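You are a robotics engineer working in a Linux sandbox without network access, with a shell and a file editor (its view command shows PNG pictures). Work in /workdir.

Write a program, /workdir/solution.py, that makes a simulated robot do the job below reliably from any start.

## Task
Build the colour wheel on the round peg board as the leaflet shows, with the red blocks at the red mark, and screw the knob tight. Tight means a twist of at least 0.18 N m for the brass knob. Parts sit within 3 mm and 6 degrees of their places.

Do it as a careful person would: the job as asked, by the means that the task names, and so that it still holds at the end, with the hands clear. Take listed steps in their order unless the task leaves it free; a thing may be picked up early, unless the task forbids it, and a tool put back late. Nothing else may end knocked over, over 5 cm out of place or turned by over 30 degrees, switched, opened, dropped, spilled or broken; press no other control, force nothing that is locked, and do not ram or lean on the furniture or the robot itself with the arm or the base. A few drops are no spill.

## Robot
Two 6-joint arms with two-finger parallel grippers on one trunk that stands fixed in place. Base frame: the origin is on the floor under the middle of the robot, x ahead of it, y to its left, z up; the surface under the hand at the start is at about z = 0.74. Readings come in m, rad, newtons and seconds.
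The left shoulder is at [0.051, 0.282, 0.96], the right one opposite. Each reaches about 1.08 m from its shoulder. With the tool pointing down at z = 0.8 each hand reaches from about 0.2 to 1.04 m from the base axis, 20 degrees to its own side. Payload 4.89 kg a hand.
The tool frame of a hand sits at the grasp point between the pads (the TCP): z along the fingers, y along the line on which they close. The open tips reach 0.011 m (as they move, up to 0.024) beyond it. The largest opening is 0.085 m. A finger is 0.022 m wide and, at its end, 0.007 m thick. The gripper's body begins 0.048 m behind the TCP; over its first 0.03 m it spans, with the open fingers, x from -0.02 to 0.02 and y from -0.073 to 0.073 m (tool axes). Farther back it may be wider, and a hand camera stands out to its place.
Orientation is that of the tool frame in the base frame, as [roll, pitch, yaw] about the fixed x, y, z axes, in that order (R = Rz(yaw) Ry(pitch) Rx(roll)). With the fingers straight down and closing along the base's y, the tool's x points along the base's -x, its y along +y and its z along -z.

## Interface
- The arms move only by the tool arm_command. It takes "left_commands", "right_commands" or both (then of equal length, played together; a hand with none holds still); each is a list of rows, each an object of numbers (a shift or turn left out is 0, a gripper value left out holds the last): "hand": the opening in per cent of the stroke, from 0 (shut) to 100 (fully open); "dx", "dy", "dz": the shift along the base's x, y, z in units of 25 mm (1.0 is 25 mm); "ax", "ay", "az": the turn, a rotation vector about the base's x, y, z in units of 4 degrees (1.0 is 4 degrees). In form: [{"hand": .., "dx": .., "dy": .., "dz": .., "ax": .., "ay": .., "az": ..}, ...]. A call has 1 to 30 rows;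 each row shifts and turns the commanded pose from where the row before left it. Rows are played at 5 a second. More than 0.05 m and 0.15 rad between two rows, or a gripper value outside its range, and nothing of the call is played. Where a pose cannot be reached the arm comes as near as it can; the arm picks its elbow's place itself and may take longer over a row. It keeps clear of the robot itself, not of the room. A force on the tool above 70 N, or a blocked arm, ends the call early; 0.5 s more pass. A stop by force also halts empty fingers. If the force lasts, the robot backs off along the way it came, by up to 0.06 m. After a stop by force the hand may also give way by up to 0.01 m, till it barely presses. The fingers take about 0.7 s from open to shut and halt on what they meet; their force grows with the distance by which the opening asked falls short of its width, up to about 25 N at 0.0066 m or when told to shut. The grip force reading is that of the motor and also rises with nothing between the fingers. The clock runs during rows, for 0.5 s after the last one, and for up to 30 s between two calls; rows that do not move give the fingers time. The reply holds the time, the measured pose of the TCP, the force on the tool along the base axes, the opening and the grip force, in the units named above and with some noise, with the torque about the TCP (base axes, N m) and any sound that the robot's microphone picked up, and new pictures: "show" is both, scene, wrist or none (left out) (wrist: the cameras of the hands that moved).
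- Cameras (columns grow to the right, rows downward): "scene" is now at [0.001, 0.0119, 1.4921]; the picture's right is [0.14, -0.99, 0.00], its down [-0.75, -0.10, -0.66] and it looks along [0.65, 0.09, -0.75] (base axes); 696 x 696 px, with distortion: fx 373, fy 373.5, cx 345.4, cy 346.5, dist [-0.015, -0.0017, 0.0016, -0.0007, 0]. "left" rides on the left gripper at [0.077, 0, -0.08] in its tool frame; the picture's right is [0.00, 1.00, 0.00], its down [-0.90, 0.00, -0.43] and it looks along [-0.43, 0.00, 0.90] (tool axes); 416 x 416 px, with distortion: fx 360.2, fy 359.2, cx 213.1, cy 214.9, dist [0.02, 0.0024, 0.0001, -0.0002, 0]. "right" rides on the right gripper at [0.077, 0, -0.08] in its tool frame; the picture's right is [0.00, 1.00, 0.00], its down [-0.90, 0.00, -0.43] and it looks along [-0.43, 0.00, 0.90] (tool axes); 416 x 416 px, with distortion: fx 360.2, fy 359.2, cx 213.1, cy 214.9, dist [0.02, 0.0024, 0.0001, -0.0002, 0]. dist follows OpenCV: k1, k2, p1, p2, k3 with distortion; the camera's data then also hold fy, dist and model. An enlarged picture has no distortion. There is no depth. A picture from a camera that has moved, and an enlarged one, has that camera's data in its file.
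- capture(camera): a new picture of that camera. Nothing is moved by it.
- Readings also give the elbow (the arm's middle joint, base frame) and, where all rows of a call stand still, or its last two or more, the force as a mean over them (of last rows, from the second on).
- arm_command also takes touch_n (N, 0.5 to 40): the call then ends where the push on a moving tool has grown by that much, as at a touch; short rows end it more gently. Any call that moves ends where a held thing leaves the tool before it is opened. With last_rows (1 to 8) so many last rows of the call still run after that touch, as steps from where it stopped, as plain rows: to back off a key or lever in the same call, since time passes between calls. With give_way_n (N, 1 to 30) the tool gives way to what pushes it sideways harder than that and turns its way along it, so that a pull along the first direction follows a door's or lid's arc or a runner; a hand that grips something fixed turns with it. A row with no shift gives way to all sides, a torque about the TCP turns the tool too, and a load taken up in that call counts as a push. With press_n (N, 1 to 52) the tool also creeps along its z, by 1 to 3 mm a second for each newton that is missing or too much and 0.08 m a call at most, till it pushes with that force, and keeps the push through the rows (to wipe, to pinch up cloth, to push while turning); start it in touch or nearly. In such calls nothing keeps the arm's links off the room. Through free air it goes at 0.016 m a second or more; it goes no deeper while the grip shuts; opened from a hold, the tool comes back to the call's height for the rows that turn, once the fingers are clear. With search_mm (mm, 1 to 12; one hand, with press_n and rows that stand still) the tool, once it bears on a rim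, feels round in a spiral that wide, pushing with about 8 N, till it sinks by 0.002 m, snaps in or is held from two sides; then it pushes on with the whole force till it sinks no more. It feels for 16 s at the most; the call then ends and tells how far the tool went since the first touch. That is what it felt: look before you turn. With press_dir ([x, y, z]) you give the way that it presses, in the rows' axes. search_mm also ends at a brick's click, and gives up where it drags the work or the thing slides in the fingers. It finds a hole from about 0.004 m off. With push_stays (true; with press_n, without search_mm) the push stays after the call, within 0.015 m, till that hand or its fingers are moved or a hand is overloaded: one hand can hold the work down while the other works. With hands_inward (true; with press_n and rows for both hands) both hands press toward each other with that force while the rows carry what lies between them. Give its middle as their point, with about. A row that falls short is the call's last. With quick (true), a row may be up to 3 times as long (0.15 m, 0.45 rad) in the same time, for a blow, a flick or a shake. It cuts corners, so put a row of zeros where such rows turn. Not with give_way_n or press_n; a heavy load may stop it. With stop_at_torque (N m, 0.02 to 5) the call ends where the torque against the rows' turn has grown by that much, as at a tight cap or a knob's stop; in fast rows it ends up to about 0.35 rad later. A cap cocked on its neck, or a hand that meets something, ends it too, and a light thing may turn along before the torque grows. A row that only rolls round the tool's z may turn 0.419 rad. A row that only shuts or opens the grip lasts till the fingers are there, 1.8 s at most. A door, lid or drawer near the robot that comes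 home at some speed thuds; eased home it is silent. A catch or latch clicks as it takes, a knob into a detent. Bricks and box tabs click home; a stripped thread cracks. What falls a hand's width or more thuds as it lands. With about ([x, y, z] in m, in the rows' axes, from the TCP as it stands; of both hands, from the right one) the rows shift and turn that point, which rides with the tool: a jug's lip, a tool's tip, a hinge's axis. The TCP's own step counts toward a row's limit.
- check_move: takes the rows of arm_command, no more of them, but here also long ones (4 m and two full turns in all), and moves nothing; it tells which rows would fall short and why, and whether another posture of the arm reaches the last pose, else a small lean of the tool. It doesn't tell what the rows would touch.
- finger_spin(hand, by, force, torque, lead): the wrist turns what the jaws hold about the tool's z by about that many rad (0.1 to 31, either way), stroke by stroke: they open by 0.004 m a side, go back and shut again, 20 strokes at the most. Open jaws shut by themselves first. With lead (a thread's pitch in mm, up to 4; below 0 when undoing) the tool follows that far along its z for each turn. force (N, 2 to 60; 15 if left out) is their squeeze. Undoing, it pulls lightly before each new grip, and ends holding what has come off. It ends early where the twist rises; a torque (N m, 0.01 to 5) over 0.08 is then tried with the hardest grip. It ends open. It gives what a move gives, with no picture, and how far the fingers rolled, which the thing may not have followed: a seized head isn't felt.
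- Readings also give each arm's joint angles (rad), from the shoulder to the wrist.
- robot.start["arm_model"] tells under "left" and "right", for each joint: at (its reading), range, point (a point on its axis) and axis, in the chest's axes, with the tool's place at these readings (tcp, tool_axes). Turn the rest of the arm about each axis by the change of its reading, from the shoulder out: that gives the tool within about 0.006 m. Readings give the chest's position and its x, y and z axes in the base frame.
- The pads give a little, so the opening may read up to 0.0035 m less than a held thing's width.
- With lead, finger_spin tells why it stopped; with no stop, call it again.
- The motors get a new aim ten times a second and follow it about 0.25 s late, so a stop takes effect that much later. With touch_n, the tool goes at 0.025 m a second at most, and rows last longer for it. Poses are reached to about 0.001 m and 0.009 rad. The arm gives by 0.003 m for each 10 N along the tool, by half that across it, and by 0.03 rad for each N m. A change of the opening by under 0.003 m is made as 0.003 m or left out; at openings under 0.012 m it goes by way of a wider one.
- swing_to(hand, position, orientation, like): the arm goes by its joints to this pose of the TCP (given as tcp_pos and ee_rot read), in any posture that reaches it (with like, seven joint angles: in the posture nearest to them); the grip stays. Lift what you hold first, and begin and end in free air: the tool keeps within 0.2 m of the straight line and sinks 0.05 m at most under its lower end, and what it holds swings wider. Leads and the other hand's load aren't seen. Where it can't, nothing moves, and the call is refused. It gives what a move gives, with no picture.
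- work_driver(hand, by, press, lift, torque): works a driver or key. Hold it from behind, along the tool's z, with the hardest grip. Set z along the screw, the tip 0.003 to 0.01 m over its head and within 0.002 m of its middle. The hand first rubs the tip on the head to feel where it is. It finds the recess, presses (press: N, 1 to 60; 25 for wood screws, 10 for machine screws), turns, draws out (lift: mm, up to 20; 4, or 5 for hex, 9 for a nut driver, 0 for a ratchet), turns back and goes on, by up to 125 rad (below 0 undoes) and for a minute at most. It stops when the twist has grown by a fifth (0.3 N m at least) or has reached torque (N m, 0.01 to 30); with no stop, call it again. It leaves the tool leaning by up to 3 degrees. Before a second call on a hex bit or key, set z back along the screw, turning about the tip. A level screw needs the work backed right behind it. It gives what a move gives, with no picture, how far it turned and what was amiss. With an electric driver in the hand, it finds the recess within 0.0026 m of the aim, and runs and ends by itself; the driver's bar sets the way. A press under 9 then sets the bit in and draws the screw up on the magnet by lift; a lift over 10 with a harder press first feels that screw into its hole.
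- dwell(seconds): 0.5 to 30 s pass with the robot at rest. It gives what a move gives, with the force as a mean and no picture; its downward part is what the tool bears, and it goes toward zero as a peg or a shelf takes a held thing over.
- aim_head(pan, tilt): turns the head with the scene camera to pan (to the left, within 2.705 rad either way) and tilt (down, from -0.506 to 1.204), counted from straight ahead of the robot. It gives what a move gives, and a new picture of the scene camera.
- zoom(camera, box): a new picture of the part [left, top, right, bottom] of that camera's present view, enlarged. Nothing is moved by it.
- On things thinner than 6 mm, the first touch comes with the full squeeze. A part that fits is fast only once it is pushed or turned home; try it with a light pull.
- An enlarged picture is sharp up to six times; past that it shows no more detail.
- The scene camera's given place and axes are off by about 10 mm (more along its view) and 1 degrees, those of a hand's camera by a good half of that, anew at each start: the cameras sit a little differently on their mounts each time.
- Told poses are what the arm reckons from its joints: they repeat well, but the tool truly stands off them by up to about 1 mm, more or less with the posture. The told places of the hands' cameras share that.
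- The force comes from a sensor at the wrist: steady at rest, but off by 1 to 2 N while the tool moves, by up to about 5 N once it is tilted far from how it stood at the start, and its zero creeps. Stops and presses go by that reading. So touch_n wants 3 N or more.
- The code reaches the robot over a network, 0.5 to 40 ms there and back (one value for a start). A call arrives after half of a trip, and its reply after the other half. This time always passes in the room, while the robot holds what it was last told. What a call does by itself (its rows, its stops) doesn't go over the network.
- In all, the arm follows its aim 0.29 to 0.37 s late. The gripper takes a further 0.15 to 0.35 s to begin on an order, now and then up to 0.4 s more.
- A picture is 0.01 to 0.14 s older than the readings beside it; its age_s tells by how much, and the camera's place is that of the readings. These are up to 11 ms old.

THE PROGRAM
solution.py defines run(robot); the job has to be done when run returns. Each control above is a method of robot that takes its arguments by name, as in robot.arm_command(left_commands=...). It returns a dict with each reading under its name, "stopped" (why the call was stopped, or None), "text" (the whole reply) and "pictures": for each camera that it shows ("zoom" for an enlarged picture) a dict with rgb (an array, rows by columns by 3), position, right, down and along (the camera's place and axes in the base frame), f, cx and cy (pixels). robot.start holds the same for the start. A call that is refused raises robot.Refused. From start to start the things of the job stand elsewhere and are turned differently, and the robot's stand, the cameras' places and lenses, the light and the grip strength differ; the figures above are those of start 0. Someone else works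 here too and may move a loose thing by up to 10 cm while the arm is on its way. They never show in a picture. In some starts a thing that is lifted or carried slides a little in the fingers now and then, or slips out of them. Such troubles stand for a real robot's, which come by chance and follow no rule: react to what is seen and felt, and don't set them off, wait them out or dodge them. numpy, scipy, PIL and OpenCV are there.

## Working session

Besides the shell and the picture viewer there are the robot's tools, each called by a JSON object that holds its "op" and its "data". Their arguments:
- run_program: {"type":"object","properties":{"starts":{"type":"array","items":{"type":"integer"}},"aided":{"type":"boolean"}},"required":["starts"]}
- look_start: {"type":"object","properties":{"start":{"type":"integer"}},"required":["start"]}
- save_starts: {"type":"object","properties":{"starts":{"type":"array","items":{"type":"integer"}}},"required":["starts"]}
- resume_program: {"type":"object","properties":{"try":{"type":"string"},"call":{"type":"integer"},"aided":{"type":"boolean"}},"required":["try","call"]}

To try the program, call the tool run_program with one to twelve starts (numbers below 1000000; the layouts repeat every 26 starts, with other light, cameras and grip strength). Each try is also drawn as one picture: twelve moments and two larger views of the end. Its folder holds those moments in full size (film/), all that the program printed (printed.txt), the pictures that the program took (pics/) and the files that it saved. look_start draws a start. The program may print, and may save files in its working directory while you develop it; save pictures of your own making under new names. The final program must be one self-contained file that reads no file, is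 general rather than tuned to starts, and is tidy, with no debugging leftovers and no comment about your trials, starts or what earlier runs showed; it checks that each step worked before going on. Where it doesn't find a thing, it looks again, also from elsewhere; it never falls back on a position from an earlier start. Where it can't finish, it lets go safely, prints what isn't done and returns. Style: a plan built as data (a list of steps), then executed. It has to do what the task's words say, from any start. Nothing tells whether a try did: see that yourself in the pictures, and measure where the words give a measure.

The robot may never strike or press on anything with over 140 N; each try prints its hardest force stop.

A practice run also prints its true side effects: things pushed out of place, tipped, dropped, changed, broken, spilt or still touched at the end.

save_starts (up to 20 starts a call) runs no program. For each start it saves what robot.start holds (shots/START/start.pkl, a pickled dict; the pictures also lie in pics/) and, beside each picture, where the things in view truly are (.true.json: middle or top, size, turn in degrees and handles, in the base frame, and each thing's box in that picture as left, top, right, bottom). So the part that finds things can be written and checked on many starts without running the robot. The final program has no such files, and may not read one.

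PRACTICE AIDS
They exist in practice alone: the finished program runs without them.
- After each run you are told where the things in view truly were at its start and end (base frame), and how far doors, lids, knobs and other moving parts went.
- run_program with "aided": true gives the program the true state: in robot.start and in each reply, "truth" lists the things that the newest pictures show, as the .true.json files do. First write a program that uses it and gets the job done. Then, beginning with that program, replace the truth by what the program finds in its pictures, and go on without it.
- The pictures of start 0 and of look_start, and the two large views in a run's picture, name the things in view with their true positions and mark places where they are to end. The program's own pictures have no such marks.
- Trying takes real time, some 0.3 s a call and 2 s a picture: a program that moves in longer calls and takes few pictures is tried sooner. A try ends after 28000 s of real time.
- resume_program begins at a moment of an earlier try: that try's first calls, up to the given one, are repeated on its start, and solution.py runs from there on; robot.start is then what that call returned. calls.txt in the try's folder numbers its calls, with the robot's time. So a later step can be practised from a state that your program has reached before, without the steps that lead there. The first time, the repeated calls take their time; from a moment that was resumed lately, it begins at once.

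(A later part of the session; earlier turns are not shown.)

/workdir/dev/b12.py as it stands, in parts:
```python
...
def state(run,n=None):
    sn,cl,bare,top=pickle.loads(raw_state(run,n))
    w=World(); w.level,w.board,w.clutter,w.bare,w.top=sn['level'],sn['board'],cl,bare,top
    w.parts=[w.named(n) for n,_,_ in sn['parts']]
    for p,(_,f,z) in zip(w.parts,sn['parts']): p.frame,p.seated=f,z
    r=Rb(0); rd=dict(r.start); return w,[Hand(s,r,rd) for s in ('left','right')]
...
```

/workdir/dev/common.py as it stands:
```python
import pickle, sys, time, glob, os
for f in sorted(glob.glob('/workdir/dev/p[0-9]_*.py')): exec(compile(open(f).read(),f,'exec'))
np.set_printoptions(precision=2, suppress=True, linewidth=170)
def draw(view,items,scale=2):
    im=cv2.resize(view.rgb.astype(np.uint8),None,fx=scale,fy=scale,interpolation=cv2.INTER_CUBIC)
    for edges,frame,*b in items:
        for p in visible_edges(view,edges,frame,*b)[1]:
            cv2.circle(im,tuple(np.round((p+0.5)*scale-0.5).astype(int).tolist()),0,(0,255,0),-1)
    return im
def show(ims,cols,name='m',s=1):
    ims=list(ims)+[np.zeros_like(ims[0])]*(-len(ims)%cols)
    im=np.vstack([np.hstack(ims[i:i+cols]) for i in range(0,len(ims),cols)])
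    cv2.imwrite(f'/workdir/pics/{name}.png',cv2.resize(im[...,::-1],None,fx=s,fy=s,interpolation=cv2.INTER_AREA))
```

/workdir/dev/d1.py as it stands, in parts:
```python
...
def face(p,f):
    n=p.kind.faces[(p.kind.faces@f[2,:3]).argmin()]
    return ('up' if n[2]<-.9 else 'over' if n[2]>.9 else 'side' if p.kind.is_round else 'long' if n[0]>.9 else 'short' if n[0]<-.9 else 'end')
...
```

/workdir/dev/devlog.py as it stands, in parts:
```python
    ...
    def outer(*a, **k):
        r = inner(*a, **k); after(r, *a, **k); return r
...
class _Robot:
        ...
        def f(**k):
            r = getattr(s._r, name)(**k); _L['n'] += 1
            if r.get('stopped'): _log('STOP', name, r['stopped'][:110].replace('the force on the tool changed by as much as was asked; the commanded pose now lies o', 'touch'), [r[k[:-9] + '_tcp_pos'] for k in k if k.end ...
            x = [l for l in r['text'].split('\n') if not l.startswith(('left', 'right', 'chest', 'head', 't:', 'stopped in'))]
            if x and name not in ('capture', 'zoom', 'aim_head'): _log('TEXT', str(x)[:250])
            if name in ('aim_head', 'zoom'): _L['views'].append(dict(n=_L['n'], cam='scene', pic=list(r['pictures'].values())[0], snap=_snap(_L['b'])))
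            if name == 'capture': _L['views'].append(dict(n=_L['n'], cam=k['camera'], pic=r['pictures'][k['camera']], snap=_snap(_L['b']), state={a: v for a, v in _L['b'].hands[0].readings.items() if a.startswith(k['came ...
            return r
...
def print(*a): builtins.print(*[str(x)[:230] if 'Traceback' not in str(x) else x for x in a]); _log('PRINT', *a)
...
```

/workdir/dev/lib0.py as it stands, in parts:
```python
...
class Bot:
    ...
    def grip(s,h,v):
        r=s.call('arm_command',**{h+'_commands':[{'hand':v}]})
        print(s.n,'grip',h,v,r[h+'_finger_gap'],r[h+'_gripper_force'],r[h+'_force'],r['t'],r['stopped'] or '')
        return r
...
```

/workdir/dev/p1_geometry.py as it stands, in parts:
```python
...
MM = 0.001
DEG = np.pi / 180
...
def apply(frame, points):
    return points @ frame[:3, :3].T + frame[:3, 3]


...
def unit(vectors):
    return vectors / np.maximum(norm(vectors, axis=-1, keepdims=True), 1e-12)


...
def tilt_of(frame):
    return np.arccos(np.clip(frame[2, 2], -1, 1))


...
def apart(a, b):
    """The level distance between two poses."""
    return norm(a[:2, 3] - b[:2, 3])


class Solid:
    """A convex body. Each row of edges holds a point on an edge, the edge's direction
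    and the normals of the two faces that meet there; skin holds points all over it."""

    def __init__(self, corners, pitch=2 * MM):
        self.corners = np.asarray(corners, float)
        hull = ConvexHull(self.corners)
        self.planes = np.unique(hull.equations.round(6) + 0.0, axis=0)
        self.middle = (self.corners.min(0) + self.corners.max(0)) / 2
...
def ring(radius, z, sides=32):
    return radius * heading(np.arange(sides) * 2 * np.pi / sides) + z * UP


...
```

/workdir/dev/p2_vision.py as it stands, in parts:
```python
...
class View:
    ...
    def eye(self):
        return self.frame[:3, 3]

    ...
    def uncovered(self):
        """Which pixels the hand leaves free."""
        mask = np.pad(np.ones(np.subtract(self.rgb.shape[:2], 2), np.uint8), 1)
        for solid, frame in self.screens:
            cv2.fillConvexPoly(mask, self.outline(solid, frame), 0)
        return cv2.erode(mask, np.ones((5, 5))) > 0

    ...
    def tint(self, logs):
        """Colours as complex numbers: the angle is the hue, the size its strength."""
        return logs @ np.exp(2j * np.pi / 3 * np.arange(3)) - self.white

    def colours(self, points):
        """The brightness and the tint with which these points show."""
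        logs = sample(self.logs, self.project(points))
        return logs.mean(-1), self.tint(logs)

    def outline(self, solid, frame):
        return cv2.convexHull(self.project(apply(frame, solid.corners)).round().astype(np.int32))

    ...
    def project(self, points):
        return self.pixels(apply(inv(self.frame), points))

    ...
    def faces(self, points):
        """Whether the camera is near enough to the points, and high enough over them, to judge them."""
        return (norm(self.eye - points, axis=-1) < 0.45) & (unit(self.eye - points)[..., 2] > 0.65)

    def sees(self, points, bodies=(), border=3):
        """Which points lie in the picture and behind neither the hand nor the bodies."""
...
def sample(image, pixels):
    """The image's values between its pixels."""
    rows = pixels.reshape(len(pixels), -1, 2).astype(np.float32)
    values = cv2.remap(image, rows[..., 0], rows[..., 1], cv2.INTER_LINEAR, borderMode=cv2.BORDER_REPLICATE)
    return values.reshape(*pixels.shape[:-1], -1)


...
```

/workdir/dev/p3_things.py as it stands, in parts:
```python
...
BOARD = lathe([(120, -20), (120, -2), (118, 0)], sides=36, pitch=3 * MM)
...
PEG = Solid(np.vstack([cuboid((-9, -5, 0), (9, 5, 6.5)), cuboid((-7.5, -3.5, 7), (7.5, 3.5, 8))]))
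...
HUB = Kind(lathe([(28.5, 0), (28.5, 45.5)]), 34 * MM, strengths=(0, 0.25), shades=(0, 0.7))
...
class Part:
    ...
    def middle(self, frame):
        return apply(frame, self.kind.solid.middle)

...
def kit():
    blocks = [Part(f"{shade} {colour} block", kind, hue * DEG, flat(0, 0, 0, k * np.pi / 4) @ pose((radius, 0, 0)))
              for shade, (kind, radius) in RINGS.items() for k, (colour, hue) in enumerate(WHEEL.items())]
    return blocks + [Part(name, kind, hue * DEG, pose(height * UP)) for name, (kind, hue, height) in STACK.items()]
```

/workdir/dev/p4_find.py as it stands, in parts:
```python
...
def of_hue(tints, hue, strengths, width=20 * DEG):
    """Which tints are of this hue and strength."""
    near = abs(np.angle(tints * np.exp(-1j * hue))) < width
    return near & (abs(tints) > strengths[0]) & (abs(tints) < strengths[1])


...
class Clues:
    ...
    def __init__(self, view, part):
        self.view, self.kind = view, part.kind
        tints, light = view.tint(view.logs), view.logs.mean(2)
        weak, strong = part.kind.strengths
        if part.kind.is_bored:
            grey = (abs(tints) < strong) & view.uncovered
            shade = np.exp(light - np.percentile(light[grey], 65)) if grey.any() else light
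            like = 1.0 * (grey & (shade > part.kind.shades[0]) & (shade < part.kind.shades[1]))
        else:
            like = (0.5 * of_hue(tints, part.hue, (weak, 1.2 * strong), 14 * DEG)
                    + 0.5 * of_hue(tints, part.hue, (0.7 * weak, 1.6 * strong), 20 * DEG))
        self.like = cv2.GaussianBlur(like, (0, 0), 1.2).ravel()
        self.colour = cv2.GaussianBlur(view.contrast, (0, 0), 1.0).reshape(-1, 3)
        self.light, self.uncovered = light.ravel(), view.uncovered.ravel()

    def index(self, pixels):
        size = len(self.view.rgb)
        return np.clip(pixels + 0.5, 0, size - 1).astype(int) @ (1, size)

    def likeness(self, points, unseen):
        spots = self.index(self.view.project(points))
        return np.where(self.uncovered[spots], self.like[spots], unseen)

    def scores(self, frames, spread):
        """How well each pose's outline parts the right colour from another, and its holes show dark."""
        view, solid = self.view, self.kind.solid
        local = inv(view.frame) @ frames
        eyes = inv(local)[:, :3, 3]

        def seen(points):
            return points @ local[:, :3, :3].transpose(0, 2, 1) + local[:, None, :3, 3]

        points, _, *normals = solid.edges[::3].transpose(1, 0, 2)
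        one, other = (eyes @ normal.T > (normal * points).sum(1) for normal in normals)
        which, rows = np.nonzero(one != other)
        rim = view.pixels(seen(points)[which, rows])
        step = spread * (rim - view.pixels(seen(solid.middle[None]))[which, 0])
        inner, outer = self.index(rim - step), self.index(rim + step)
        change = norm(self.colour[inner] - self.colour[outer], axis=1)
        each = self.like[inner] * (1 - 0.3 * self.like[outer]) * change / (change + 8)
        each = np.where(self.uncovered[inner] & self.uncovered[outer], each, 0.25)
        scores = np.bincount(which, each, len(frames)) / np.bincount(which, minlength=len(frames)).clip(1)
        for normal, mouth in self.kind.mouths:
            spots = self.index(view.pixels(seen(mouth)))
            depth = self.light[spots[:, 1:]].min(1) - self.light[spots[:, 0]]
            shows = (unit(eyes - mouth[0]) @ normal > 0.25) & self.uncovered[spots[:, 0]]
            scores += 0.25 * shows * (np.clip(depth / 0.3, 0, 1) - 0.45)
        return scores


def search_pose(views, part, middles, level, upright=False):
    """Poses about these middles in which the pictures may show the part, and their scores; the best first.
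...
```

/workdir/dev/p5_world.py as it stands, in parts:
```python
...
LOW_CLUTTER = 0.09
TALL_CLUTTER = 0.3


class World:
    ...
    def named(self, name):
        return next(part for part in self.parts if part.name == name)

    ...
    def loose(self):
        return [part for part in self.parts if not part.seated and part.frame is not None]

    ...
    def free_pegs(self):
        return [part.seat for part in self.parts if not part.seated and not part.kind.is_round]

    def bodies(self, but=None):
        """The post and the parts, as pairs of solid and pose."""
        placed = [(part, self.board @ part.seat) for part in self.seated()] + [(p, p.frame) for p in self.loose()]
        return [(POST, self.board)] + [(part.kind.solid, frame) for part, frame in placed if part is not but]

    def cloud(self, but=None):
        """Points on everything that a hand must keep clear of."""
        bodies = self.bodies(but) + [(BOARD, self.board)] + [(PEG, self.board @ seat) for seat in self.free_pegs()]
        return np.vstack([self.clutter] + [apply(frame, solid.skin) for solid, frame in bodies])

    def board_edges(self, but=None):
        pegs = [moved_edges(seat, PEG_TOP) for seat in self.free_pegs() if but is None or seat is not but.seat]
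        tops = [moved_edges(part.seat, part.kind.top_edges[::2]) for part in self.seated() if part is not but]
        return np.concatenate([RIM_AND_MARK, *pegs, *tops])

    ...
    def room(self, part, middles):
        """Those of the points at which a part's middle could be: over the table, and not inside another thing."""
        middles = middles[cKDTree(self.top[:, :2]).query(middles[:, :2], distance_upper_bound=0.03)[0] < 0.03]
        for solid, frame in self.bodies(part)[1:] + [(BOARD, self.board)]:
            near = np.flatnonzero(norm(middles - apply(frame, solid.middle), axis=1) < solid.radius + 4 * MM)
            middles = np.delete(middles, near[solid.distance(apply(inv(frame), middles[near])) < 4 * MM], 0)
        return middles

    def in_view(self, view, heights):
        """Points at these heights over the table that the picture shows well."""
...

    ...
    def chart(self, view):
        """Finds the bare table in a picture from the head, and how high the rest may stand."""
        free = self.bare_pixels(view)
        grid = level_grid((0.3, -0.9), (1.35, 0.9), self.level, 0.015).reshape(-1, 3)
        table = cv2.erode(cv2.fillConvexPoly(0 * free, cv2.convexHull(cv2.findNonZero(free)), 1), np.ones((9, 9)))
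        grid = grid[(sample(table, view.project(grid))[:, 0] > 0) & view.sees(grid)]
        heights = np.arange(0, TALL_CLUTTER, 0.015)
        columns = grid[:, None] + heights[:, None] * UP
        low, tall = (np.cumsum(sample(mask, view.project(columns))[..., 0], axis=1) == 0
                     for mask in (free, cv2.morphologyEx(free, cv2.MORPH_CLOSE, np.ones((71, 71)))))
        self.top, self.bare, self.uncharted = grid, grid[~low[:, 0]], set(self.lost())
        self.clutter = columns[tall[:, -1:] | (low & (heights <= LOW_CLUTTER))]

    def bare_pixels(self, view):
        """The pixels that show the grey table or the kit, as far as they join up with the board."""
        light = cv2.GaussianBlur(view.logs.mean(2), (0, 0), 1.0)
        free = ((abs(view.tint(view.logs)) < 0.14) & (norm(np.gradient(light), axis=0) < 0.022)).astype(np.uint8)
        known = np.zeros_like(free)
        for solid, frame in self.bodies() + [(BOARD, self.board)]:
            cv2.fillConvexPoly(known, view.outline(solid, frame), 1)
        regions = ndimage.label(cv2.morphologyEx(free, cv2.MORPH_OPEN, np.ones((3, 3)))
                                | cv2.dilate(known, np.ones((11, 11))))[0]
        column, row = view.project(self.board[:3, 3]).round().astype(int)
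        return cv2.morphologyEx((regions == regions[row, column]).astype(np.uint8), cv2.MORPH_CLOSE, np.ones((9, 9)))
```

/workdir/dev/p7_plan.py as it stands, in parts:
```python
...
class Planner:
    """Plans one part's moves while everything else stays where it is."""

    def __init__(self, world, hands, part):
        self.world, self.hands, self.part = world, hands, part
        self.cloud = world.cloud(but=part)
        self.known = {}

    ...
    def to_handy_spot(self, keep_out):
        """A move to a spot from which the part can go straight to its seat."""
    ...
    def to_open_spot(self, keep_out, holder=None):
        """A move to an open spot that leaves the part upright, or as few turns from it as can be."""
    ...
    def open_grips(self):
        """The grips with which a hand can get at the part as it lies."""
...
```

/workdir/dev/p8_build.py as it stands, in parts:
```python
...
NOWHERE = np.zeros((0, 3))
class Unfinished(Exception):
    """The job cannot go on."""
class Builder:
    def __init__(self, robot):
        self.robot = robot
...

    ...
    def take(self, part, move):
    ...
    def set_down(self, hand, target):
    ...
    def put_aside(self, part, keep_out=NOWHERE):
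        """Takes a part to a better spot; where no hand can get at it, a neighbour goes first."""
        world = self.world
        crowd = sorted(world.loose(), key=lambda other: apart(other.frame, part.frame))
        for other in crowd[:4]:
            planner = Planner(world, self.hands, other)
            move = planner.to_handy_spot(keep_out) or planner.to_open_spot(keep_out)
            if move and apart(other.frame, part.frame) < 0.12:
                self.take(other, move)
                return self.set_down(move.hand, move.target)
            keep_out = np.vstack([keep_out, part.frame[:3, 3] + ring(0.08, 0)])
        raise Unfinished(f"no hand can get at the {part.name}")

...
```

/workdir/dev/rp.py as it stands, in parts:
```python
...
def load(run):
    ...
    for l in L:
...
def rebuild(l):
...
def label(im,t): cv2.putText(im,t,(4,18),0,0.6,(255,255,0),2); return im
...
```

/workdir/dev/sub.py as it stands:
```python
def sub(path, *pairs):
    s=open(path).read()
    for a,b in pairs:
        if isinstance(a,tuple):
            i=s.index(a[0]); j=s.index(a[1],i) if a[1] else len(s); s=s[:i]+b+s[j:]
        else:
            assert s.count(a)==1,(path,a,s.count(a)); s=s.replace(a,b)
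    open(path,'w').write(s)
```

```bash
cd /workdir/dev; for r in 28 31 32 33; do echo == $r; grep -E "INJECT|FOUND|nothing|PRINT" ../runs/022_start$r/log.txt | grep -v "injected drop" | sed -E 's/\(array\(\[ *([0-9]+)[.0-9]* *, *(-?[0-9]+)[.0-9]* *, *([0-9]+)[.0-9]* *\]\), /(\1,\2,\3 /; s/ block//; s/^\[([0-9]+) [0-9]+s\] +/\1 /' | cut -c1-75 | awk '/INJECT/{printf "\n%s",$0;next}{printf " | %s",$0}' | sed -E 's/FOUND (deep|pale|black|grey|white|brass) [a-z]+ /F/g; s/nothing [a-z]+ [a-z]+ ([0-9]) False/no\1/g' | cut -c1-330; echo; done
```

```text
== 28

99 INJECT deep red [706.1  53.8 828.2] | 109 F4 (680,56,747 'up+0')
130 INJECT deep orange [764.6  40.9 841.7] | 140 F4 (723,141,747 'up+0')
161 INJECT deep yellow [878.   20.7 888.1] | 171 F4 (1036,170,756 'long+0')
179 INJECT deep pink [908.9 265.6 812.1] | 189 F4 (917,270,747 'up+0') | 189 PRINT SKIPPED fit the deep yellow no hand can get at the deep yellow bl
289 INJECT pale red [ 846.5 -159.8  852.9] | 299 no4 | 307 F4 (894,-274,754 'over+0') | 328 F4 (631,-463,757 'end+1')
362 INJECT pale orange [820.2 -39.7 866.7] | 372 F4 (867,-128,755 'over+1') | 394 F4 (644,120,755 'end+0') | 415 F4 (627,134,754 'up+0')
437 INJECT pale yellow [829.8 -35.5 867.7] | 447 F4 (859,21,780 'up+11') | 456 PRINT fit the pale yellow: the pale yellow block has slid in the finger
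486 INJECT pale green [864.8 -26.7 867.6] | 496 no4 | 504 F4 (833,-138,754 'over+0') | 525 F4 (629,-164,757 'end+1')
561 INJECT pale teal [885.5  19.9 866.7] | 571 F4 (835,37,781 'long+41') | 592 F4 (704,186,755 'end+0')
653 INJECT pale purple [830.7  57.8 866.8] | 663 F4 True
686 INJECT black hub [835.8  10.6 926.9] | 700 no4 | 714 no4 | 729 no4 | 738 F4 (1033,-292,768 'side+15')
761 INJECT grey disc [835.  17. 898.] | 771 F4 True
780 INJECT white disc [833.6  13.2 897.2] | 834 no4 | 842 no4 | 864 no4 | 879 no4 | 908 no4 | 918 no4 | 938 no4 | 976 no4 | 984 no4 | 992 no4 | 997 PRINT Stopped: the white disc is not to be found. Not done: fit the whi | 997 PRINT cpu 149 s, robot 1510 s, 997 calls

== 31

90 INJECT deep orange [915.5 108.8 842.3] | 100 F4 True
134 INJECT deep teal [785.1  58.6 842. ] | 144 F4 (809,109,787 'up+0')
178 INJECT deep purple [791.1 191.7 890.2] | 188 F4 (767,271,749 'up+0')
210 INJECT deep pink [909.2  16.8 865.7] | 220 F4 (893,71,780 'up+17')
255 INJECT pale red [907.5  37.8 869.9] | 265 F4 (900,45,779 'up+18') | 314 PRINT fit the pale orange: arm_command was refused: row 1 steps farther | 322 no4 | 331 F4 (760,-96,756 'short+0') | 353 F4 (631,90,757 'end+0')
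388 INJECT pale yellow [796.9  20.9 920.5] | 398 F4 (845,82,781 'end+24') | 420 F4 (704,210,755 'up+0') | 442 PRINT fit the pale green: stopped in row 6 (right hand): the held thing | 450 F4 (653,-178,756 'long+0') | 473 F4 (626,-149,757 'end+0')
510 INJECT pale teal [811.1  23.9 867.7] | 520 F4 (836,32,781 'short+17') | 542 F4 (645,104,757 'end+0')
591 INJECT pale purple [839.4 -56.8 851.1] | 601 no4 | 610 F4 (835,-167,756 'short+0') | 631 F4 (674,-134,757 'end+0')
668 INJECT pale pink [867.2 -52.7 857.2] | 678 F4 (874,-107,755 'up+0')
699 INJECT black hub [868.8  12.9 919.1] | 709 F4 (908,-153,759 'up+1')
731 INJECT grey disc [827.6 -12.3 885.8] | 742 F4 (834,-118,745 'up+0')
765 INJECT white disc [856.8  42.4 897.9] | 775 F4 (846,2,802 'up+19')
810 INJECT brass knob [861.   45.2 899.7] | 820 no4 | 828 F4 (860,45,846 'up+7') | 849 no4 | 857 F4 (704,120,750 'up+0') | 889 PRINT The wheel is built and the knob is tight. | 889 PRINT cpu 100 s, robot 1458 s, 889 calls

== 32

91 INJECT deep orange [749.7 101.1 842. ] | 101 F4 (740,144,757 'long+0') | 122 F4 (660,171,770 'end+0')
158 INJECT deep green [750.2 194.6 818. ] | 168 F4 (749,219,748 'up+0') | 218 PRINT fit the deep blue: stopped in row 8 (left hand): the held thing l | 233 F4 (732,231,748 'up+0')
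254 INJECT deep purple [857.9  90.6 843.6] | 264 F4 (861,180,757 'long+0') | 285 F4 (725,197,757 'short+0') | 306 F4 (703,196,770 'end+0') | 325 PRINT fit the deep pink: stopped in row 2 (left hand): the held thing l | 333 F4 (916,234,748 'up+0') | 340 PRINT fit the deep pink: the fingers did not get round the deep pink bl | 348
356 INJECT deep pink [840.1  97.3 842.8] | 366 F4 (916,223,748 'up+0')
428 INJECT pale yellow [ 793.8 -155.7  858.7] | 438 F4 (701,-119,756 'end+0') | 460 F4 (641,112,755 'up+0')
482 INJECT pale green [ 817.4 -167.4  854.3] | 492 F4 (748,-191,756 'end+0') | 500 F4 (835,-258,745 'up+0') | 521 F4 (736,-342,755 'up+0') | 537 PRINT fit the pale teal: the pale teal block is not where it was | 545 F4 (711,-213,755 'up+0')
553 INJECT pale teal [886.9 -23.9 920. ] | 563 F4 (850,-179,756 'end+0') | 571 F4 (784,-188,755 'up+0') | 580 PRINT fit the pale teal: the pale teal block has slid in the fingers | 596 F4 (720,-324,755 'up+0') | 612 PRINT fit the pale blue: the pale blue block is not where it was | 621 F4 (645,-82,755 'up+0')
630 INJECT pale blue [811.6   5.5 920. ] | 640 no4 | 654 F4 (704,203,755 'over+0') | 675 F4 (704,195,756 'end+0') | 683 PRINT fit the pale blue: the pale blue block has slid in the fingers
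711 INJECT pale purple [853.8  54.7 869.5] | 721 F4 (854,57,789 'long+26') | 742 F4 (692,171,756 'end+0')
777 INJECT pale pink [854.9 -96.7 920.8] | 787 F4 (797,-158,755 'up+0')
808 INJECT black hub [ 866.9 -156.4  888.1] | 818 F4 (885,-222,759 'up+1')
840 INJECT grey disc [788.7 -51.8 860. ] | 851 F4 (734,-113,745 'up+0')
874 INJECT white disc [846.  -79.9 861.3] | 884 F4 (845,-138,745 'up+0')
906 INJECT brass knob [858.1   9.2 899.5] | 917 F4 (747,-97,752 'side+0') | 940 F4 (669,-124,749 'up+0') | 979 PRINT The wheel is built and the knob is tight. | 979 PRINT cpu 119 s, robot 1587 s, 979 calls

== 33

182 INJECT deep teal [853.6 155.  919.5] | 192 F4 (878,146,776 'over+2') | 213 F4 (709,295,757 'short+0') | 234 F4 (703,299,770 'end+0') | 268 PRINT fit the deep blue: the fingers did not get round the deep blue bl | 276 F4 (622,367,748 'up+0')
284 INJECT deep blue [804.8 162.6 919.9] | 294 F4 (715,313,748 'over+0') | 315 F4 (704,300,770 'end+0') | 336 F4 (684,300,748 'up+0')
359 INJECT deep purple [915.6 145.1 841.1] | 369 F4 (857,244,765 'up+38')
391 INJECT deep pink [906.3 176.3 842.8] | 401 F4 (915,176,773 'up+18')
424 INJECT pale red [864.5  35.4 920.3] | 434 F4 (934,-14,755 'up+0')
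469 INJECT pale orange [810.2 143.  870.2] | 479 F4 (813,135,780 'up+23')
513 INJECT pale yellow [791.6  77.1 866.1] | 523 F4 (750,-3,755 'up+0')
545 INJECT pale green [792.7   4.7 849.7] | 555 no4 | 563 no4 | 572 no4 | 580 F4 (799,-23,756 'end+0')
617 INJECT pale teal [830.7  57.1 867.2] | 627 F4 (839,-76,755 'short+0') | 649 F4 (629,59,756 'end+0') | 670 PRINT fit the pale teal: the pale teal block cannot go to its seat as i
742 INJECT pale pink [876.2 155.  870. ] | 752 F4 True
761 INJECT black hub [883.1  -5.4 895.9] | 771 F4 (951,-70,760 'up+1')
793 INJECT grey disc [832.6  84.3 888.1] | 803 F4 (831,74,803 'up+18')
825 INJECT white disc [866.9  84.5 920.6] | 836 F4 (903,35,783 'up+1')
858 INJECT brass knob [ 630.6 -239.5  812.2] | 868 F4 (653,-269,749 'up+0') | 907 PRINT The wheel is built and the knob is tight. | 907 PRINT cpu 95 s, robot 1540 s, 907 calls
```

View /workdir/runs/022_start28/film.png

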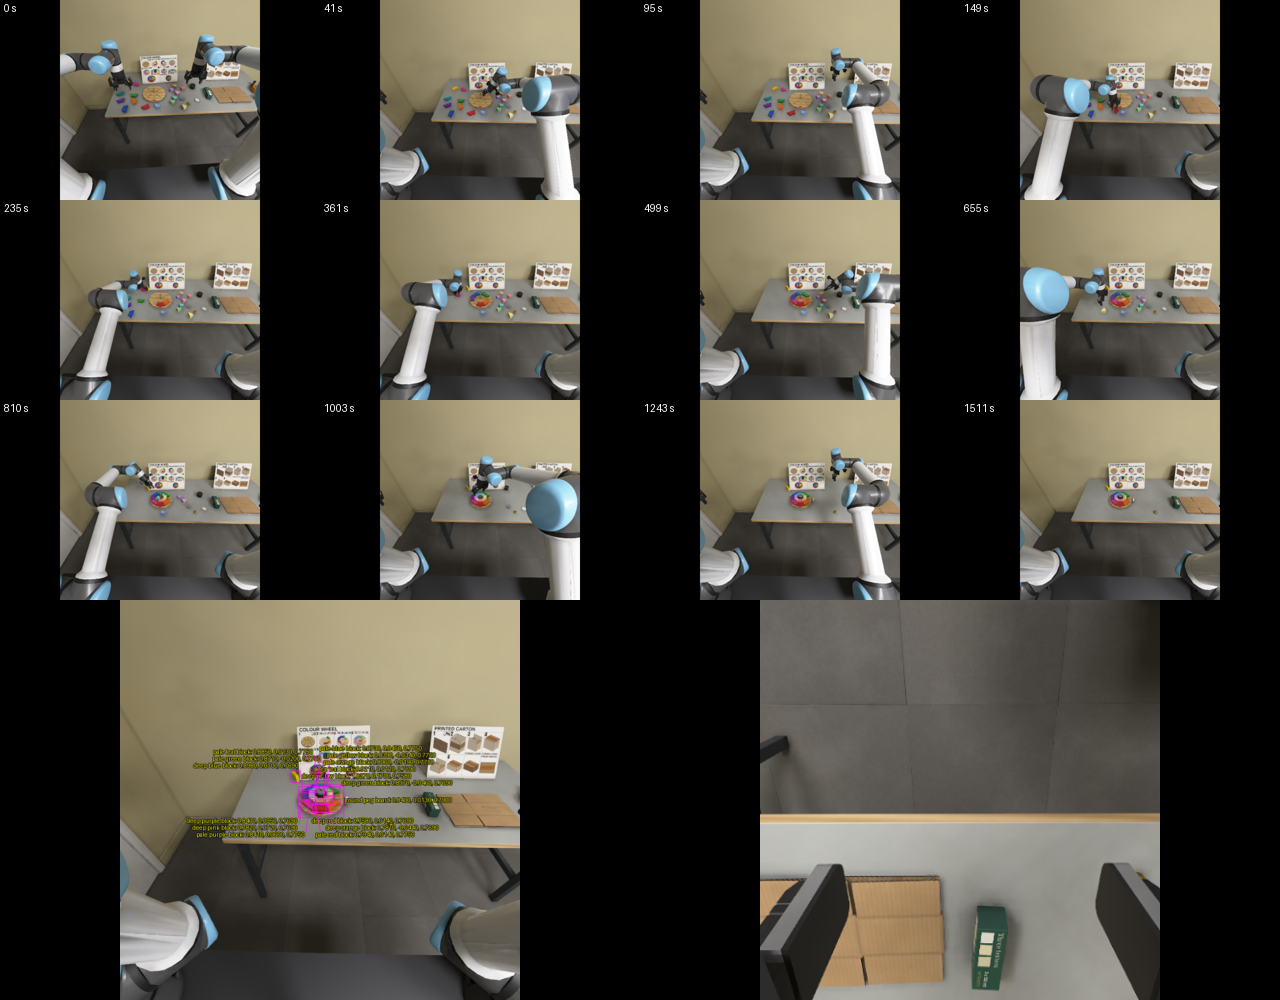

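```bash
cd /workdir/dev; sed -n '/INJECT white/,$p' ../runs/022_start28/log.txt | head -8 | cut -c1-150; grep -B3 -A1 "INJECT deep yellow" ../runs/022_start28/log.txt | cut -c1-150; python3 - <<'E'
from rp import *
L=load('022_start28'); ims=[]
for l in L:
    if l['cam']!='scene' and (163<=l['n']<=171 or 782<=l['n']<=792): ims.append(label(l['pic']['rgb'].copy(),'%d %s'%(l['n'],l['cam'][0])))
show(ims[:8],4,s=.9)
E
```

```text
[780 1163s] INJECT white disc [833.6  13.2 897.2]
[782 1165s]   astray right [-0.66 -0.32 -1.35] mm [ 0.01 -0.23 -0.04] deg slack 68
[782 1165s] PRINT fit the white disc: injected drop
[782 1165s]   lost white disc
[828 1245s]   glimpse white disc [ 765.41 -553.56  817.56]
[834 1252s]   nothing white disc 4 False
[836 1255s]   glimpse white disc [ 800.86 -536.39  760.94]
[842 1262s]   nothing white disc 4 False
[153 201s]   board True [ 0.14  0.09 -0.55] mm [0.   0.   0.13] deg sup 0.91 n 453
[153 201s]   seat deep orange block True 1 sup 1.00 n 116 [ 0.01 -0.12 -0.2  -0.63 -0.3  -0.14]
[153 201s] TAKE deep yellow block [1037.35  323.64  738.69] up+0 left -25/+0>-25/+0 w 36 to [ 0.84 -0.07] cost 2 up+0
[161 213s] INJECT deep yellow block [878.   20.7 888.1]
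[163 215s] PRINT fit the deep yellow block: injected drop
```

View /workdir/pics/m.png

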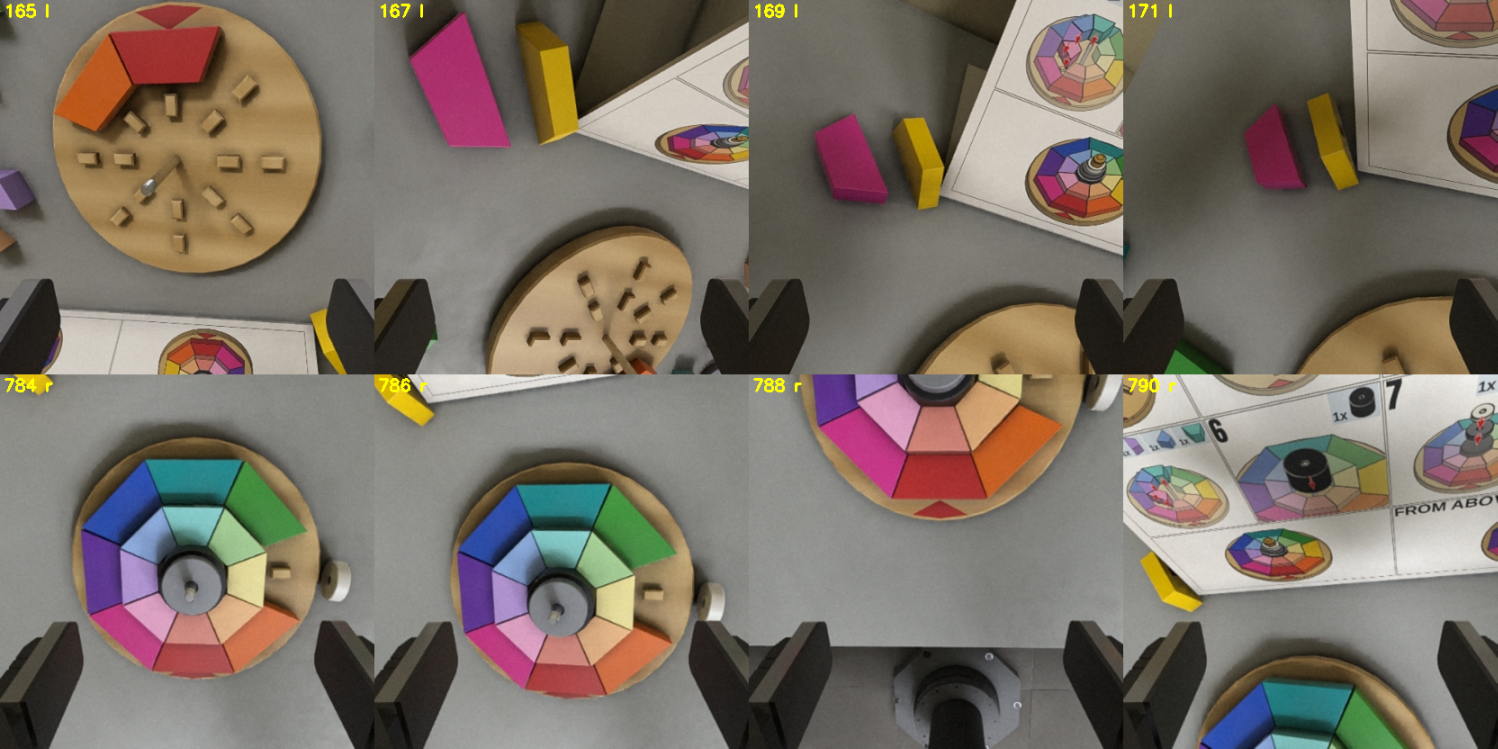

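```bash
cd /workdir/dev; cat > d5.py <<'E'
from b12 import *
from d1 import face
w,hands=state('022_start28',189); p=w.named('deep yellow block'); print(p.middle(p.frame))
c=w.clutter; near=c[norm((c-p.middle(p.frame))[:,:2],axis=1)<.07]
for xy in np.unique(near[:,:2].round(3),axis=0): print(tuple((xy*1e3).round().astype(int).tolist()),int(1e3*(near[norm(near[:,:2]-xy,axis=1)<.002][:,2].max()-w.level)),end='; ')
print()
for r in (0,.03,.04,.05,.06,.08,.1,9):
    w.clutter=c[norm(c-p.middle(p.frame),axis=1)>r]; pl=Planner(w,hands,p); g=pl.open_grips(); m=pl.to_open_spot(NOWHERE)
    print(r,len(g),m and (m.grip.width,(p.frame@m.grip.tool)[:3,2],face(p,m.target)))
E
python3 d5.py
cat > d6.py <<'E'
from rp import *
from b12 import state
L=load('022_start28'); w0,_=state('022_start28'); at=np.array([.835,-.115,.758])
for l in L:
    if l['n']<783 or l['cam']=='scene': continue
    w,v,_=rebuild(l); w.top=w0.top; p=w.named('white disc')
    if not (v.sees(at[None],border=12)[0] and v.faces(at)): continue
    t=time.time(); f=search_pose([v],p,w.room(p,w.in_view(v,np.arange(6,80,9)*MM)),w.level)
    print(l['n'],f and (p.middle(f[0][0])*1e3,'%.2f'%f[0][1],'tilt %.0f'%(tilt_of(f[0][0])/DEG)),'%.1fs'%(time.time()-t))
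E
python3 d6.py
```

```text
[1.04 0.17 0.76]
(1005, 120) 89; (1005, 135) 89; (1020, 105) 284; (1020, 120) 284; (1020, 135) 284; (1020, 150) 284; (1035, 105) 284; (1035, 120) 284; (1035, 135) 284; (1035, 150) 284; (1050, 105) 284; (1050, 120) 284; (1050, 135) 284; (1050, 150) 284; (1050, 165) 284; (1065, 120) 284; (1065, 135) 284; (1065, 150) 284; (1065, 165) 284; (1080, 120) 284; (1080, 135) 284; (1080, 150) 284; (1080, 165) 284; (1095, 135) 284; (1095, 150) 284; (1095, 165) 284; 
0 0 None
0.03 0 None
0.04 0 None
0.05 0 None
0.06 0 None
0.08 0 None
0.1 1 (np.float64(0.018000000000000002), array([ 0.58,  0.4 , -0.71]), 'end')
9 11 (np.float64(0.018000000000000002), array([ 0.58,  0.4 , -0.71]), 'end')
784 (array([ 830.28, -120.04,  760.8 ]), '0.42', 'tilt 92') 0.8s
786 (array([1035.96,  126.32,  755.01]), '0.50', 'tilt 16') 0.6s
796 (array([1032.16,  -53.32,  777.51]), '0.40', 'tilt 143') 0.6s
802 (array([ 811.98, -138.82,  782.8 ]), '0.37', 'tilt 66') 0.7s
846 (array([ 820.35, -133.99,  762.45]), '0.37', 'tilt 83') 0.6s
858 (array([ 829.16, -118.41,  758.36]), '0.65', 'tilt 80') 0.6s
860 (array([ 823.38, -119.53,  758.8 ]), '0.39', 'tilt 89') 0.5s
862 (array([ 831.25, -118.6 ,  758.63]), '0.42', 'tilt 97') 0.6s
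864 (array([ 822.8 , -126.61,  762.43]), '0.48', 'tilt 85') 0.5s
932 (array([ 828.6 , -119.87,  757.95]), '0.69', 'tilt 87') 0.6s
934 (array([ 828.18, -109.56,  775.21]), '0.35', 'tilt 80') 0.7s
936 (array([ 830.8 , -118.59,  758.21]), '0.42', 'tilt 83') 0.6s
938 (array([ 828.22, -120.5 ,  757.9 ]), '0.49', 'tilt 93') 0.5s
```

```bash
cd /workdir/dev; cat > d7.py <<'E'
from b12 import *
from d1 import face
L={l['n']:l for l in load('022_start28')}
N=[];D=[]
for n,a,b in ((169,(196,195),(273,0)),(171,(234,170),(227,0)),(167,(204,133),(374,22))):
    v=rebuild(L[n])[1]; r=[v.frame[:3,:3]@np.r_[(np.array(q)/.9-v.centre)/v.focal,1] for q in (a,b)]; N.append(unit(np.cross(*r)))
    print(v.eye+r[0]*(.74-v.eye[2])/r[0][2])
d=np.linalg.svd(np.array(N))[2][-1]; print(d, np.degrees(np.arccos(abs(d[2]))))
w,hands=state('022_start28',189); p=w.named('deep yellow block'); c=w.clutter.copy()
for lean in (.25,.4,.6):
  for r in (0,.04,.06):
    w.clutter=c+np.outer(c[:,2]-w.level,(lean,0,0)); w.clutter=w.clutter[norm(w.clutter-p.middle(p.frame),axis=1)>r]; pl=Planner(w,hands,p); g=pl.open_grips(); m=pl.to_open_spot(NOWHERE)
    print(lean,r,len(g),m and (m.grip.width,(p.frame@m.grip.tool)[:3,2],face(p,m.target)))
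E
python3 d7.py
```

```text
[1.02 0.14 0.74]
[1.02 0.14 0.74]
[1.02 0.13 0.74]
[0.56 0.05 0.83] 34.16426474057406
0.25 0 0 None
0.25 0.04 0 None
0.25 0.06 1 (np.float64(0.018000000000000002), array([ 0.58,  0.4 , -0.71]), 'end')
0.4 0 0 None
0.4 0.04 0 None
0.4 0.06 1 (np.float64(0.018000000000000002), array([ 0.58,  0.4 , -0.71]), 'end')
0.6 0 0 None
0.6 0.04 3 (np.float64(0.018000000000000002), array([ 0.58,  0.4 , -0.71]), 'end')
0.6 0.06 5 (np.float64(0.018000000000000002), array([ 0.58,  0.4 , -0.71]), 'end')
```

```bash
cd /workdir/dev; python3 - <<'E'
from sub import sub
sub('p5_world.py',
("        free = self.bare_pixels(view)\n","        free = self.bare_pixels(view, self.board[:3, 3])\n"),
(("    def bare_pixels(self, view):",None),'''    def carve(self, view, point):
        """Takes from the clutter all that a picture shows to be air over the table about a point."""
        around = view.colours(point + ring(0.05, 0))[0]
        free = cv2.erode(self.bare_pixels(view, point, np.median(around) + 0.2), np.ones((13, 13)))
        seen = view.sees(self.clutter) & (sample(free, view.project(self.clutter))[:, 0] > 0)
        self.clutter = self.clutter[~seen]

    def bare_pixels(self, view, point, brightest=np.inf):
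        """The pixels that show the grey table or the kit, as far as they join up with a point on the kit."""
        light = cv2.GaussianBlur(view.logs.mean(2), (0, 0), 1.0)
        smooth = norm(np.gradient(light), axis=0) < 0.022
        free = ((abs(view.tint(view.logs)) < 0.14) & smooth & (light < brightest)).astype(np.uint8)
        known = np.zeros_like(free)
        for solid, frame in self.bodies() + [(BOARD, self.board)]:
            cv2.fillConvexPoly(known, view.outline(solid, frame), 1)
        joined = cv2.morphologyEx(free, cv2.MORPH_OPEN, np.ones((3, 3))) | cv2.dilate(known, np.ones((11, 11)))
        regions = ndimage.label(joined)[0]
        column, row = view.project(point).round().astype(int)
        return cv2.morphologyEx((regions == regions[row, column]).astype(np.uint8), cv2.MORPH_CLOSE, np.ones((9, 9)))
'''))
E
cat > d7.py <<'E'
from b12 import *
from d1 import face
L={l['n']:l for l in load('022_start28')}
w,hands=state('022_start28',189); p=w.named('deep yellow block'); ims=[]; at=p.middle(p.frame)
for n in (167,169,171):
    v=rebuild(L[n])[1]; k=len(w.clutter); w.carve(v,at); print(k,len(w.clutter))
    f=w.bare_pixels(v,at,np.median(v.colours(at+ring(.05,0))[0])+.2); im=v.rgb.astype(np.uint8); im[f>0,2]=255; ims.append(im)
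for n,im in zip((167,169,171),ims):
    v=rebuild(L[n])[1]
    for q in v.project(w.clutter[v.sees(w.clutter)&(norm(w.clutter-at,axis=1)<.12)]): cv2.circle(im,tuple(q.astype(int).tolist()),1,(255,0,0),-1)
show(ims,3)
pl=Planner(w,hands,p); g=pl.open_grips(); m=pl.to_open_spot(NOWHERE)
print(len(g),m and (m.grip.width,(p.frame@m.grip.tool)[:3,2],face(p,m.target)))
E
python3 d7.py
```

```text
11319 11298
11298 11294
11294 11271
0 None
```

View /workdir/pics/m.png

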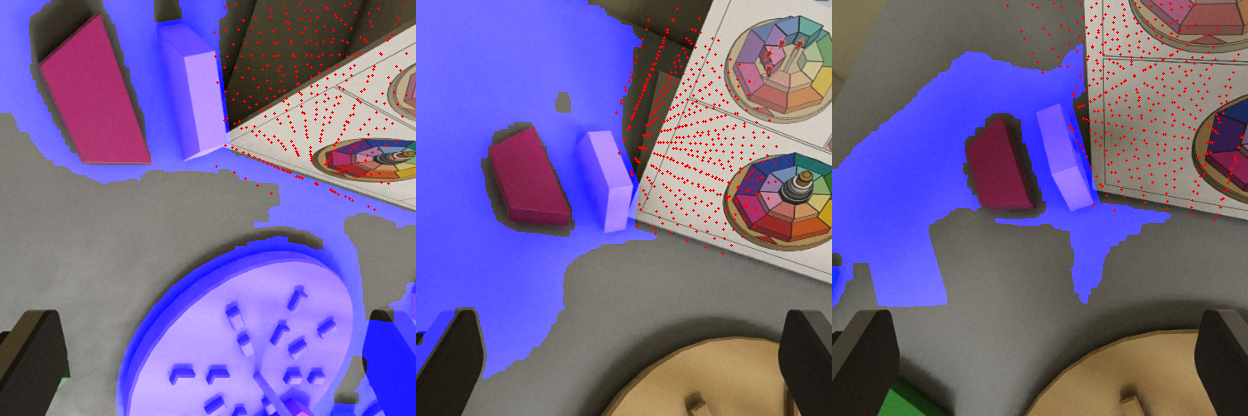

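```bash
cd /workdir/dev; python3 - <<'E'
from sub import sub
sub('p5_world.py',
("        free = self.bare_pixels(view, self.board[:3, 3])\n","        free = self.bare_pixels(view)\n"),
(("    def carve(self, view, point):",None),'''    def bare_pixels(self, view):
        """The pixels that show the grey table or the kit, as far as they join up with the board."""
        light = cv2.GaussianBlur(view.logs.mean(2), (0, 0), 1.0)
        free = ((abs(view.tint(view.logs)) < 0.14) & (norm(np.gradient(light), axis=0) < 0.022)).astype(np.uint8)
        known = np.zeros_like(free)
        for solid, frame in self.bodies() + [(BOARD, self.board)]:
            cv2.fillConvexPoly(known, view.outline(solid, frame), 1)
        joined = cv2.morphologyEx(free, cv2.MORPH_OPEN, np.ones((3, 3))) | cv2.dilate(known, np.ones((11, 11)))
        regions = ndimage.label(joined)[0]
        column, row = view.project(self.board[:3, 3]).round().astype(int)
        return cv2.morphologyEx((regions == regions[row, column]).astype(np.uint8), cv2.MORPH_CLOSE, np.ones((9, 9)))
'''),
(("    def cloud(self, but=None):","    def board_edges"),'''    def cloud(self, but=None, bold=False):
        """Points on everything that a hand must keep clear of.

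        Bold, the clutter is taken to lean back as the leaflet does, and to end a little short of the part.
        """
        bodies = self.bodies(but) + [(BOARD, self.board)] + [(PEG, self.board @ seat) for seat in self.free_pegs()]
        clutter = self.clutter
        if bold:
            clutter = clutter + np.outer(clutter[:, 2] - self.level, (np.tan(LEAFLET_LEAN), 0, 0))
            clutter = clutter[norm(clutter - but.middle(but.frame), axis=1) > 0.05]
        return np.vstack([clutter] + [apply(frame, solid.skin) for solid, frame in bodies])

'''),
("TALL_CLUTTER = 0.3\n","TALL_CLUTTER = 0.3\nLEAFLET_LEAN = 30 * DEG\n"),
("""        middles = middles[cKDTree(self.top[:, :2]).query(middles[:, :2], distance_upper_bound=0.03)[0] < 0.03]
""","""        tall = self.clutter[self.clutter[:, 2] > self.level + 0.9 * TALL_CLUTTER]
        middles = middles[near_to(middles, self.top, 0.03) & ~near_to(middles, tall, 0.011)]
"""))
sub('p1_geometry.py',("class Solid:",'''def near_to(points, others, distance):
    """Which points lie within this level distance of one of the others."""
    return cKDTree(others[:, :2]).query(points[:, :2], distance_upper_bound=distance)[0] < distance


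class Solid:'''))
sub('p7_plan.py',("    def __init__(self, world, hands, part):","    def __init__(self, world, hands, part, bold=False):"),("world.cloud(but=part)","world.cloud(part, bold)"))
sub('p8_build.py',(("        crowd = sorted(world.loose()","        raise Unfinished(f\"no hand can get at the {part.name}\")"),
'''        crowd = sorted((other for other in world.loose() if apart(other.frame, part.frame) < 0.12),
                       key=lambda other: apart(other.frame, part.frame))
        for other, bold in [(other, False) for other in crowd[:4]] + [(part, True)]:
            planner = Planner(world, self.hands, other, bold)
            move = planner.to_handy_spot(keep_out) or planner.to_open_spot(keep_out)
            if move:
                self.take(other, move)
                return self.set_down(move.hand, move.target)
            keep_out = np.vstack([keep_out, part.frame[:3, 3] + ring(0.08, 0)])
'''))
sub('p4_find.py',
(("        if part.kind.is_bored:\n            grey =","    def index(self"),'''        colour = cv2.GaussianBlur(view.contrast, (0, 0), 1.0)
        if part.kind.is_bored:
            # Grey parts differ little from the table, and a disc's upright face may be in shade.
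            grey = (abs(tints) < strong) & view.uncovered
            shade = np.exp(light - np.percentile(light[grey], 65)) if grey.any() else light
            like = 1.0 * (grey & (shade > part.kind.shades[0]) & (shade < part.kind.shades[1]))
            may_be = np.maximum(like, 0.8 * grey * (part.kind is not HUB))
            steps = 1.0 * (norm(np.gradient(colour, axis=(0, 1)), axis=(0, 3)) > 2 + view.grain)
            likely = (like + 0.1 * may_be) * np.clip(cv2.GaussianBlur(steps, (0, 0), 10) / 0.1, 0.02, 1)
        else:
            like = may_be = likely = (0.5 * of_hue(tints, part.hue, (weak, 1.2 * strong), 14 * DEG)
                                      + 0.5 * of_hue(tints, part.hue, (0.7 * weak, 1.6 * strong), 20 * DEG))
        self.like, self.may_be, self.likely = (cv2.GaussianBlur(image, (0, 0), 1.2).ravel()
                                               for image in (like, may_be, likely))
        self.colour, self.light, self.uncovered = colour.reshape(-1, 3), light.ravel(), view.uncovered.ravel()

'''),
("np.where(self.uncovered[spots], self.like[spots], unseen)","np.where(self.uncovered[spots], self.likely[spots], unseen)"),
("each = self.like[inner] * (1","each = self.may_be[inner] * (1"))
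E
sed -i 's/w.top=w0.top;/w.top,w.clutter=w0.top,w0.clutter;/' d6.py; python3 d6.py; cat c3.py | head -40
```

```text
784 (array([ 832.64, -114.77,  770.93]), '0.62', 'tilt 94') 1.0s
786 (array([1014.35,   88.03,  825.35]), '0.52', 'tilt 76') 0.7s
796 (array([ 828.89, -122.06,  762.22]), '0.69', 'tilt 87') 0.7s
802 (array([ 829.65, -120.62,  757.69]), '0.64', 'tilt 90') 0.9s
846 (array([855.12,  -5.33, 827.43]), '0.49', 'tilt 107') 0.7s
858 (array([ 829.32, -120.17,  758.25]), '0.89', 'tilt 88') 0.7s
860 (array([829.33, -97.28, 782.85]), '0.56', 'tilt 121') 0.8s
862 (array([ 829.92, -119.49,  758.72]), '0.70', 'tilt 108') 0.6s
864 (array([ 828.83, -120.7 ,  760.86]), '0.82', 'tilt 89') 0.6s
932 (array([ 828.5 , -120.8 ,  758.51]), '0.84', 'tilt 91') 0.7s
934 (array([828.03, -85.01, 798.64]), '0.55', 'tilt 39') 0.6s
936 (array([ 829.91, -120.62,  757.77]), '0.70', 'tilt 91') 0.6s
938 (array([ 829.06, -121.2 ,  760.46]), '0.83', 'tilt 89') 0.7s
from b12 import *
from b14 import truth
# upright search: hits, misses and false finds over the survey views
for run in sys.argv[1:]:
    L=load(run); first=min(int(f.split('_')[-1][:-4]) for f in glob.glob(f'../runs/{run}/state_*'))
    w0,_=state(run,first); th=truth(int(run.split('start')[1])); hit=tot=0; t=time.time(); nv=0; neg=[]; pos=[]
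    for p in w0.parts:
        if p.name in th: p.frame=flat(*th[p.name]['centre'][:2],w0.level,(th[p.name]['yaw']+90)*DEG)
    for l in L:
        if l['cam']=='scene' or not 36<l['n']<first: continue
        w,v,_=rebuild(l); w.top=w0.top; nv+=1
        for p in w.parts: p.frame=None
        for p,q in zip(w.parts,w0.parts):
            if q.frame is None: continue
            f=q.frame; vis=in_sight(v,p,f)>0.99 and v.faces(f[:3,3])
            r=search_pose([v],p,w.room(p,w.in_view(v,p.kind.height/2,3*MM)),w.level,True)
            ok=False; s='none'
            if r:
                g,sc=r[0]; fit=fit_pose([v],p.kind.solid.edges,g,(8*MM,8*MM,0,0,0,0 if p.kind.is_round else 10*DEG),(7,4,2,1.5)); ll=looks_like(v,p,fit.frame)
                good=apart(fit.frame,f)<.004 and (p.kind.is_round or abs(yaw_of(inv(f)@fit.frame))<.1)
                acc=sc>LIKELY and confirm([v],p,g) and ll and in_sight(v,p,fit.frame)>0.8
                s='score %.2f sup %.2f like %d off %.0f'%(sc,fit.support,ll,1e3*apart(fit.frame,f)); ok=acc and good
                if acc and not good: print('  FALSE',l['n'],p.name,s,fit.frame[:2,3])
                if good: pos.append((sc,fit.support))
            if vis:
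                tot+=1; hit+=bool(ok)
                if not ok: print('  miss',l['n'],p.name,s)
    print(run,hit,'of',tot,'%.1fs per view'%((time.time()-t)/nv),np.percentile(pos,[0,5,50],axis=0).T.ravel())
```

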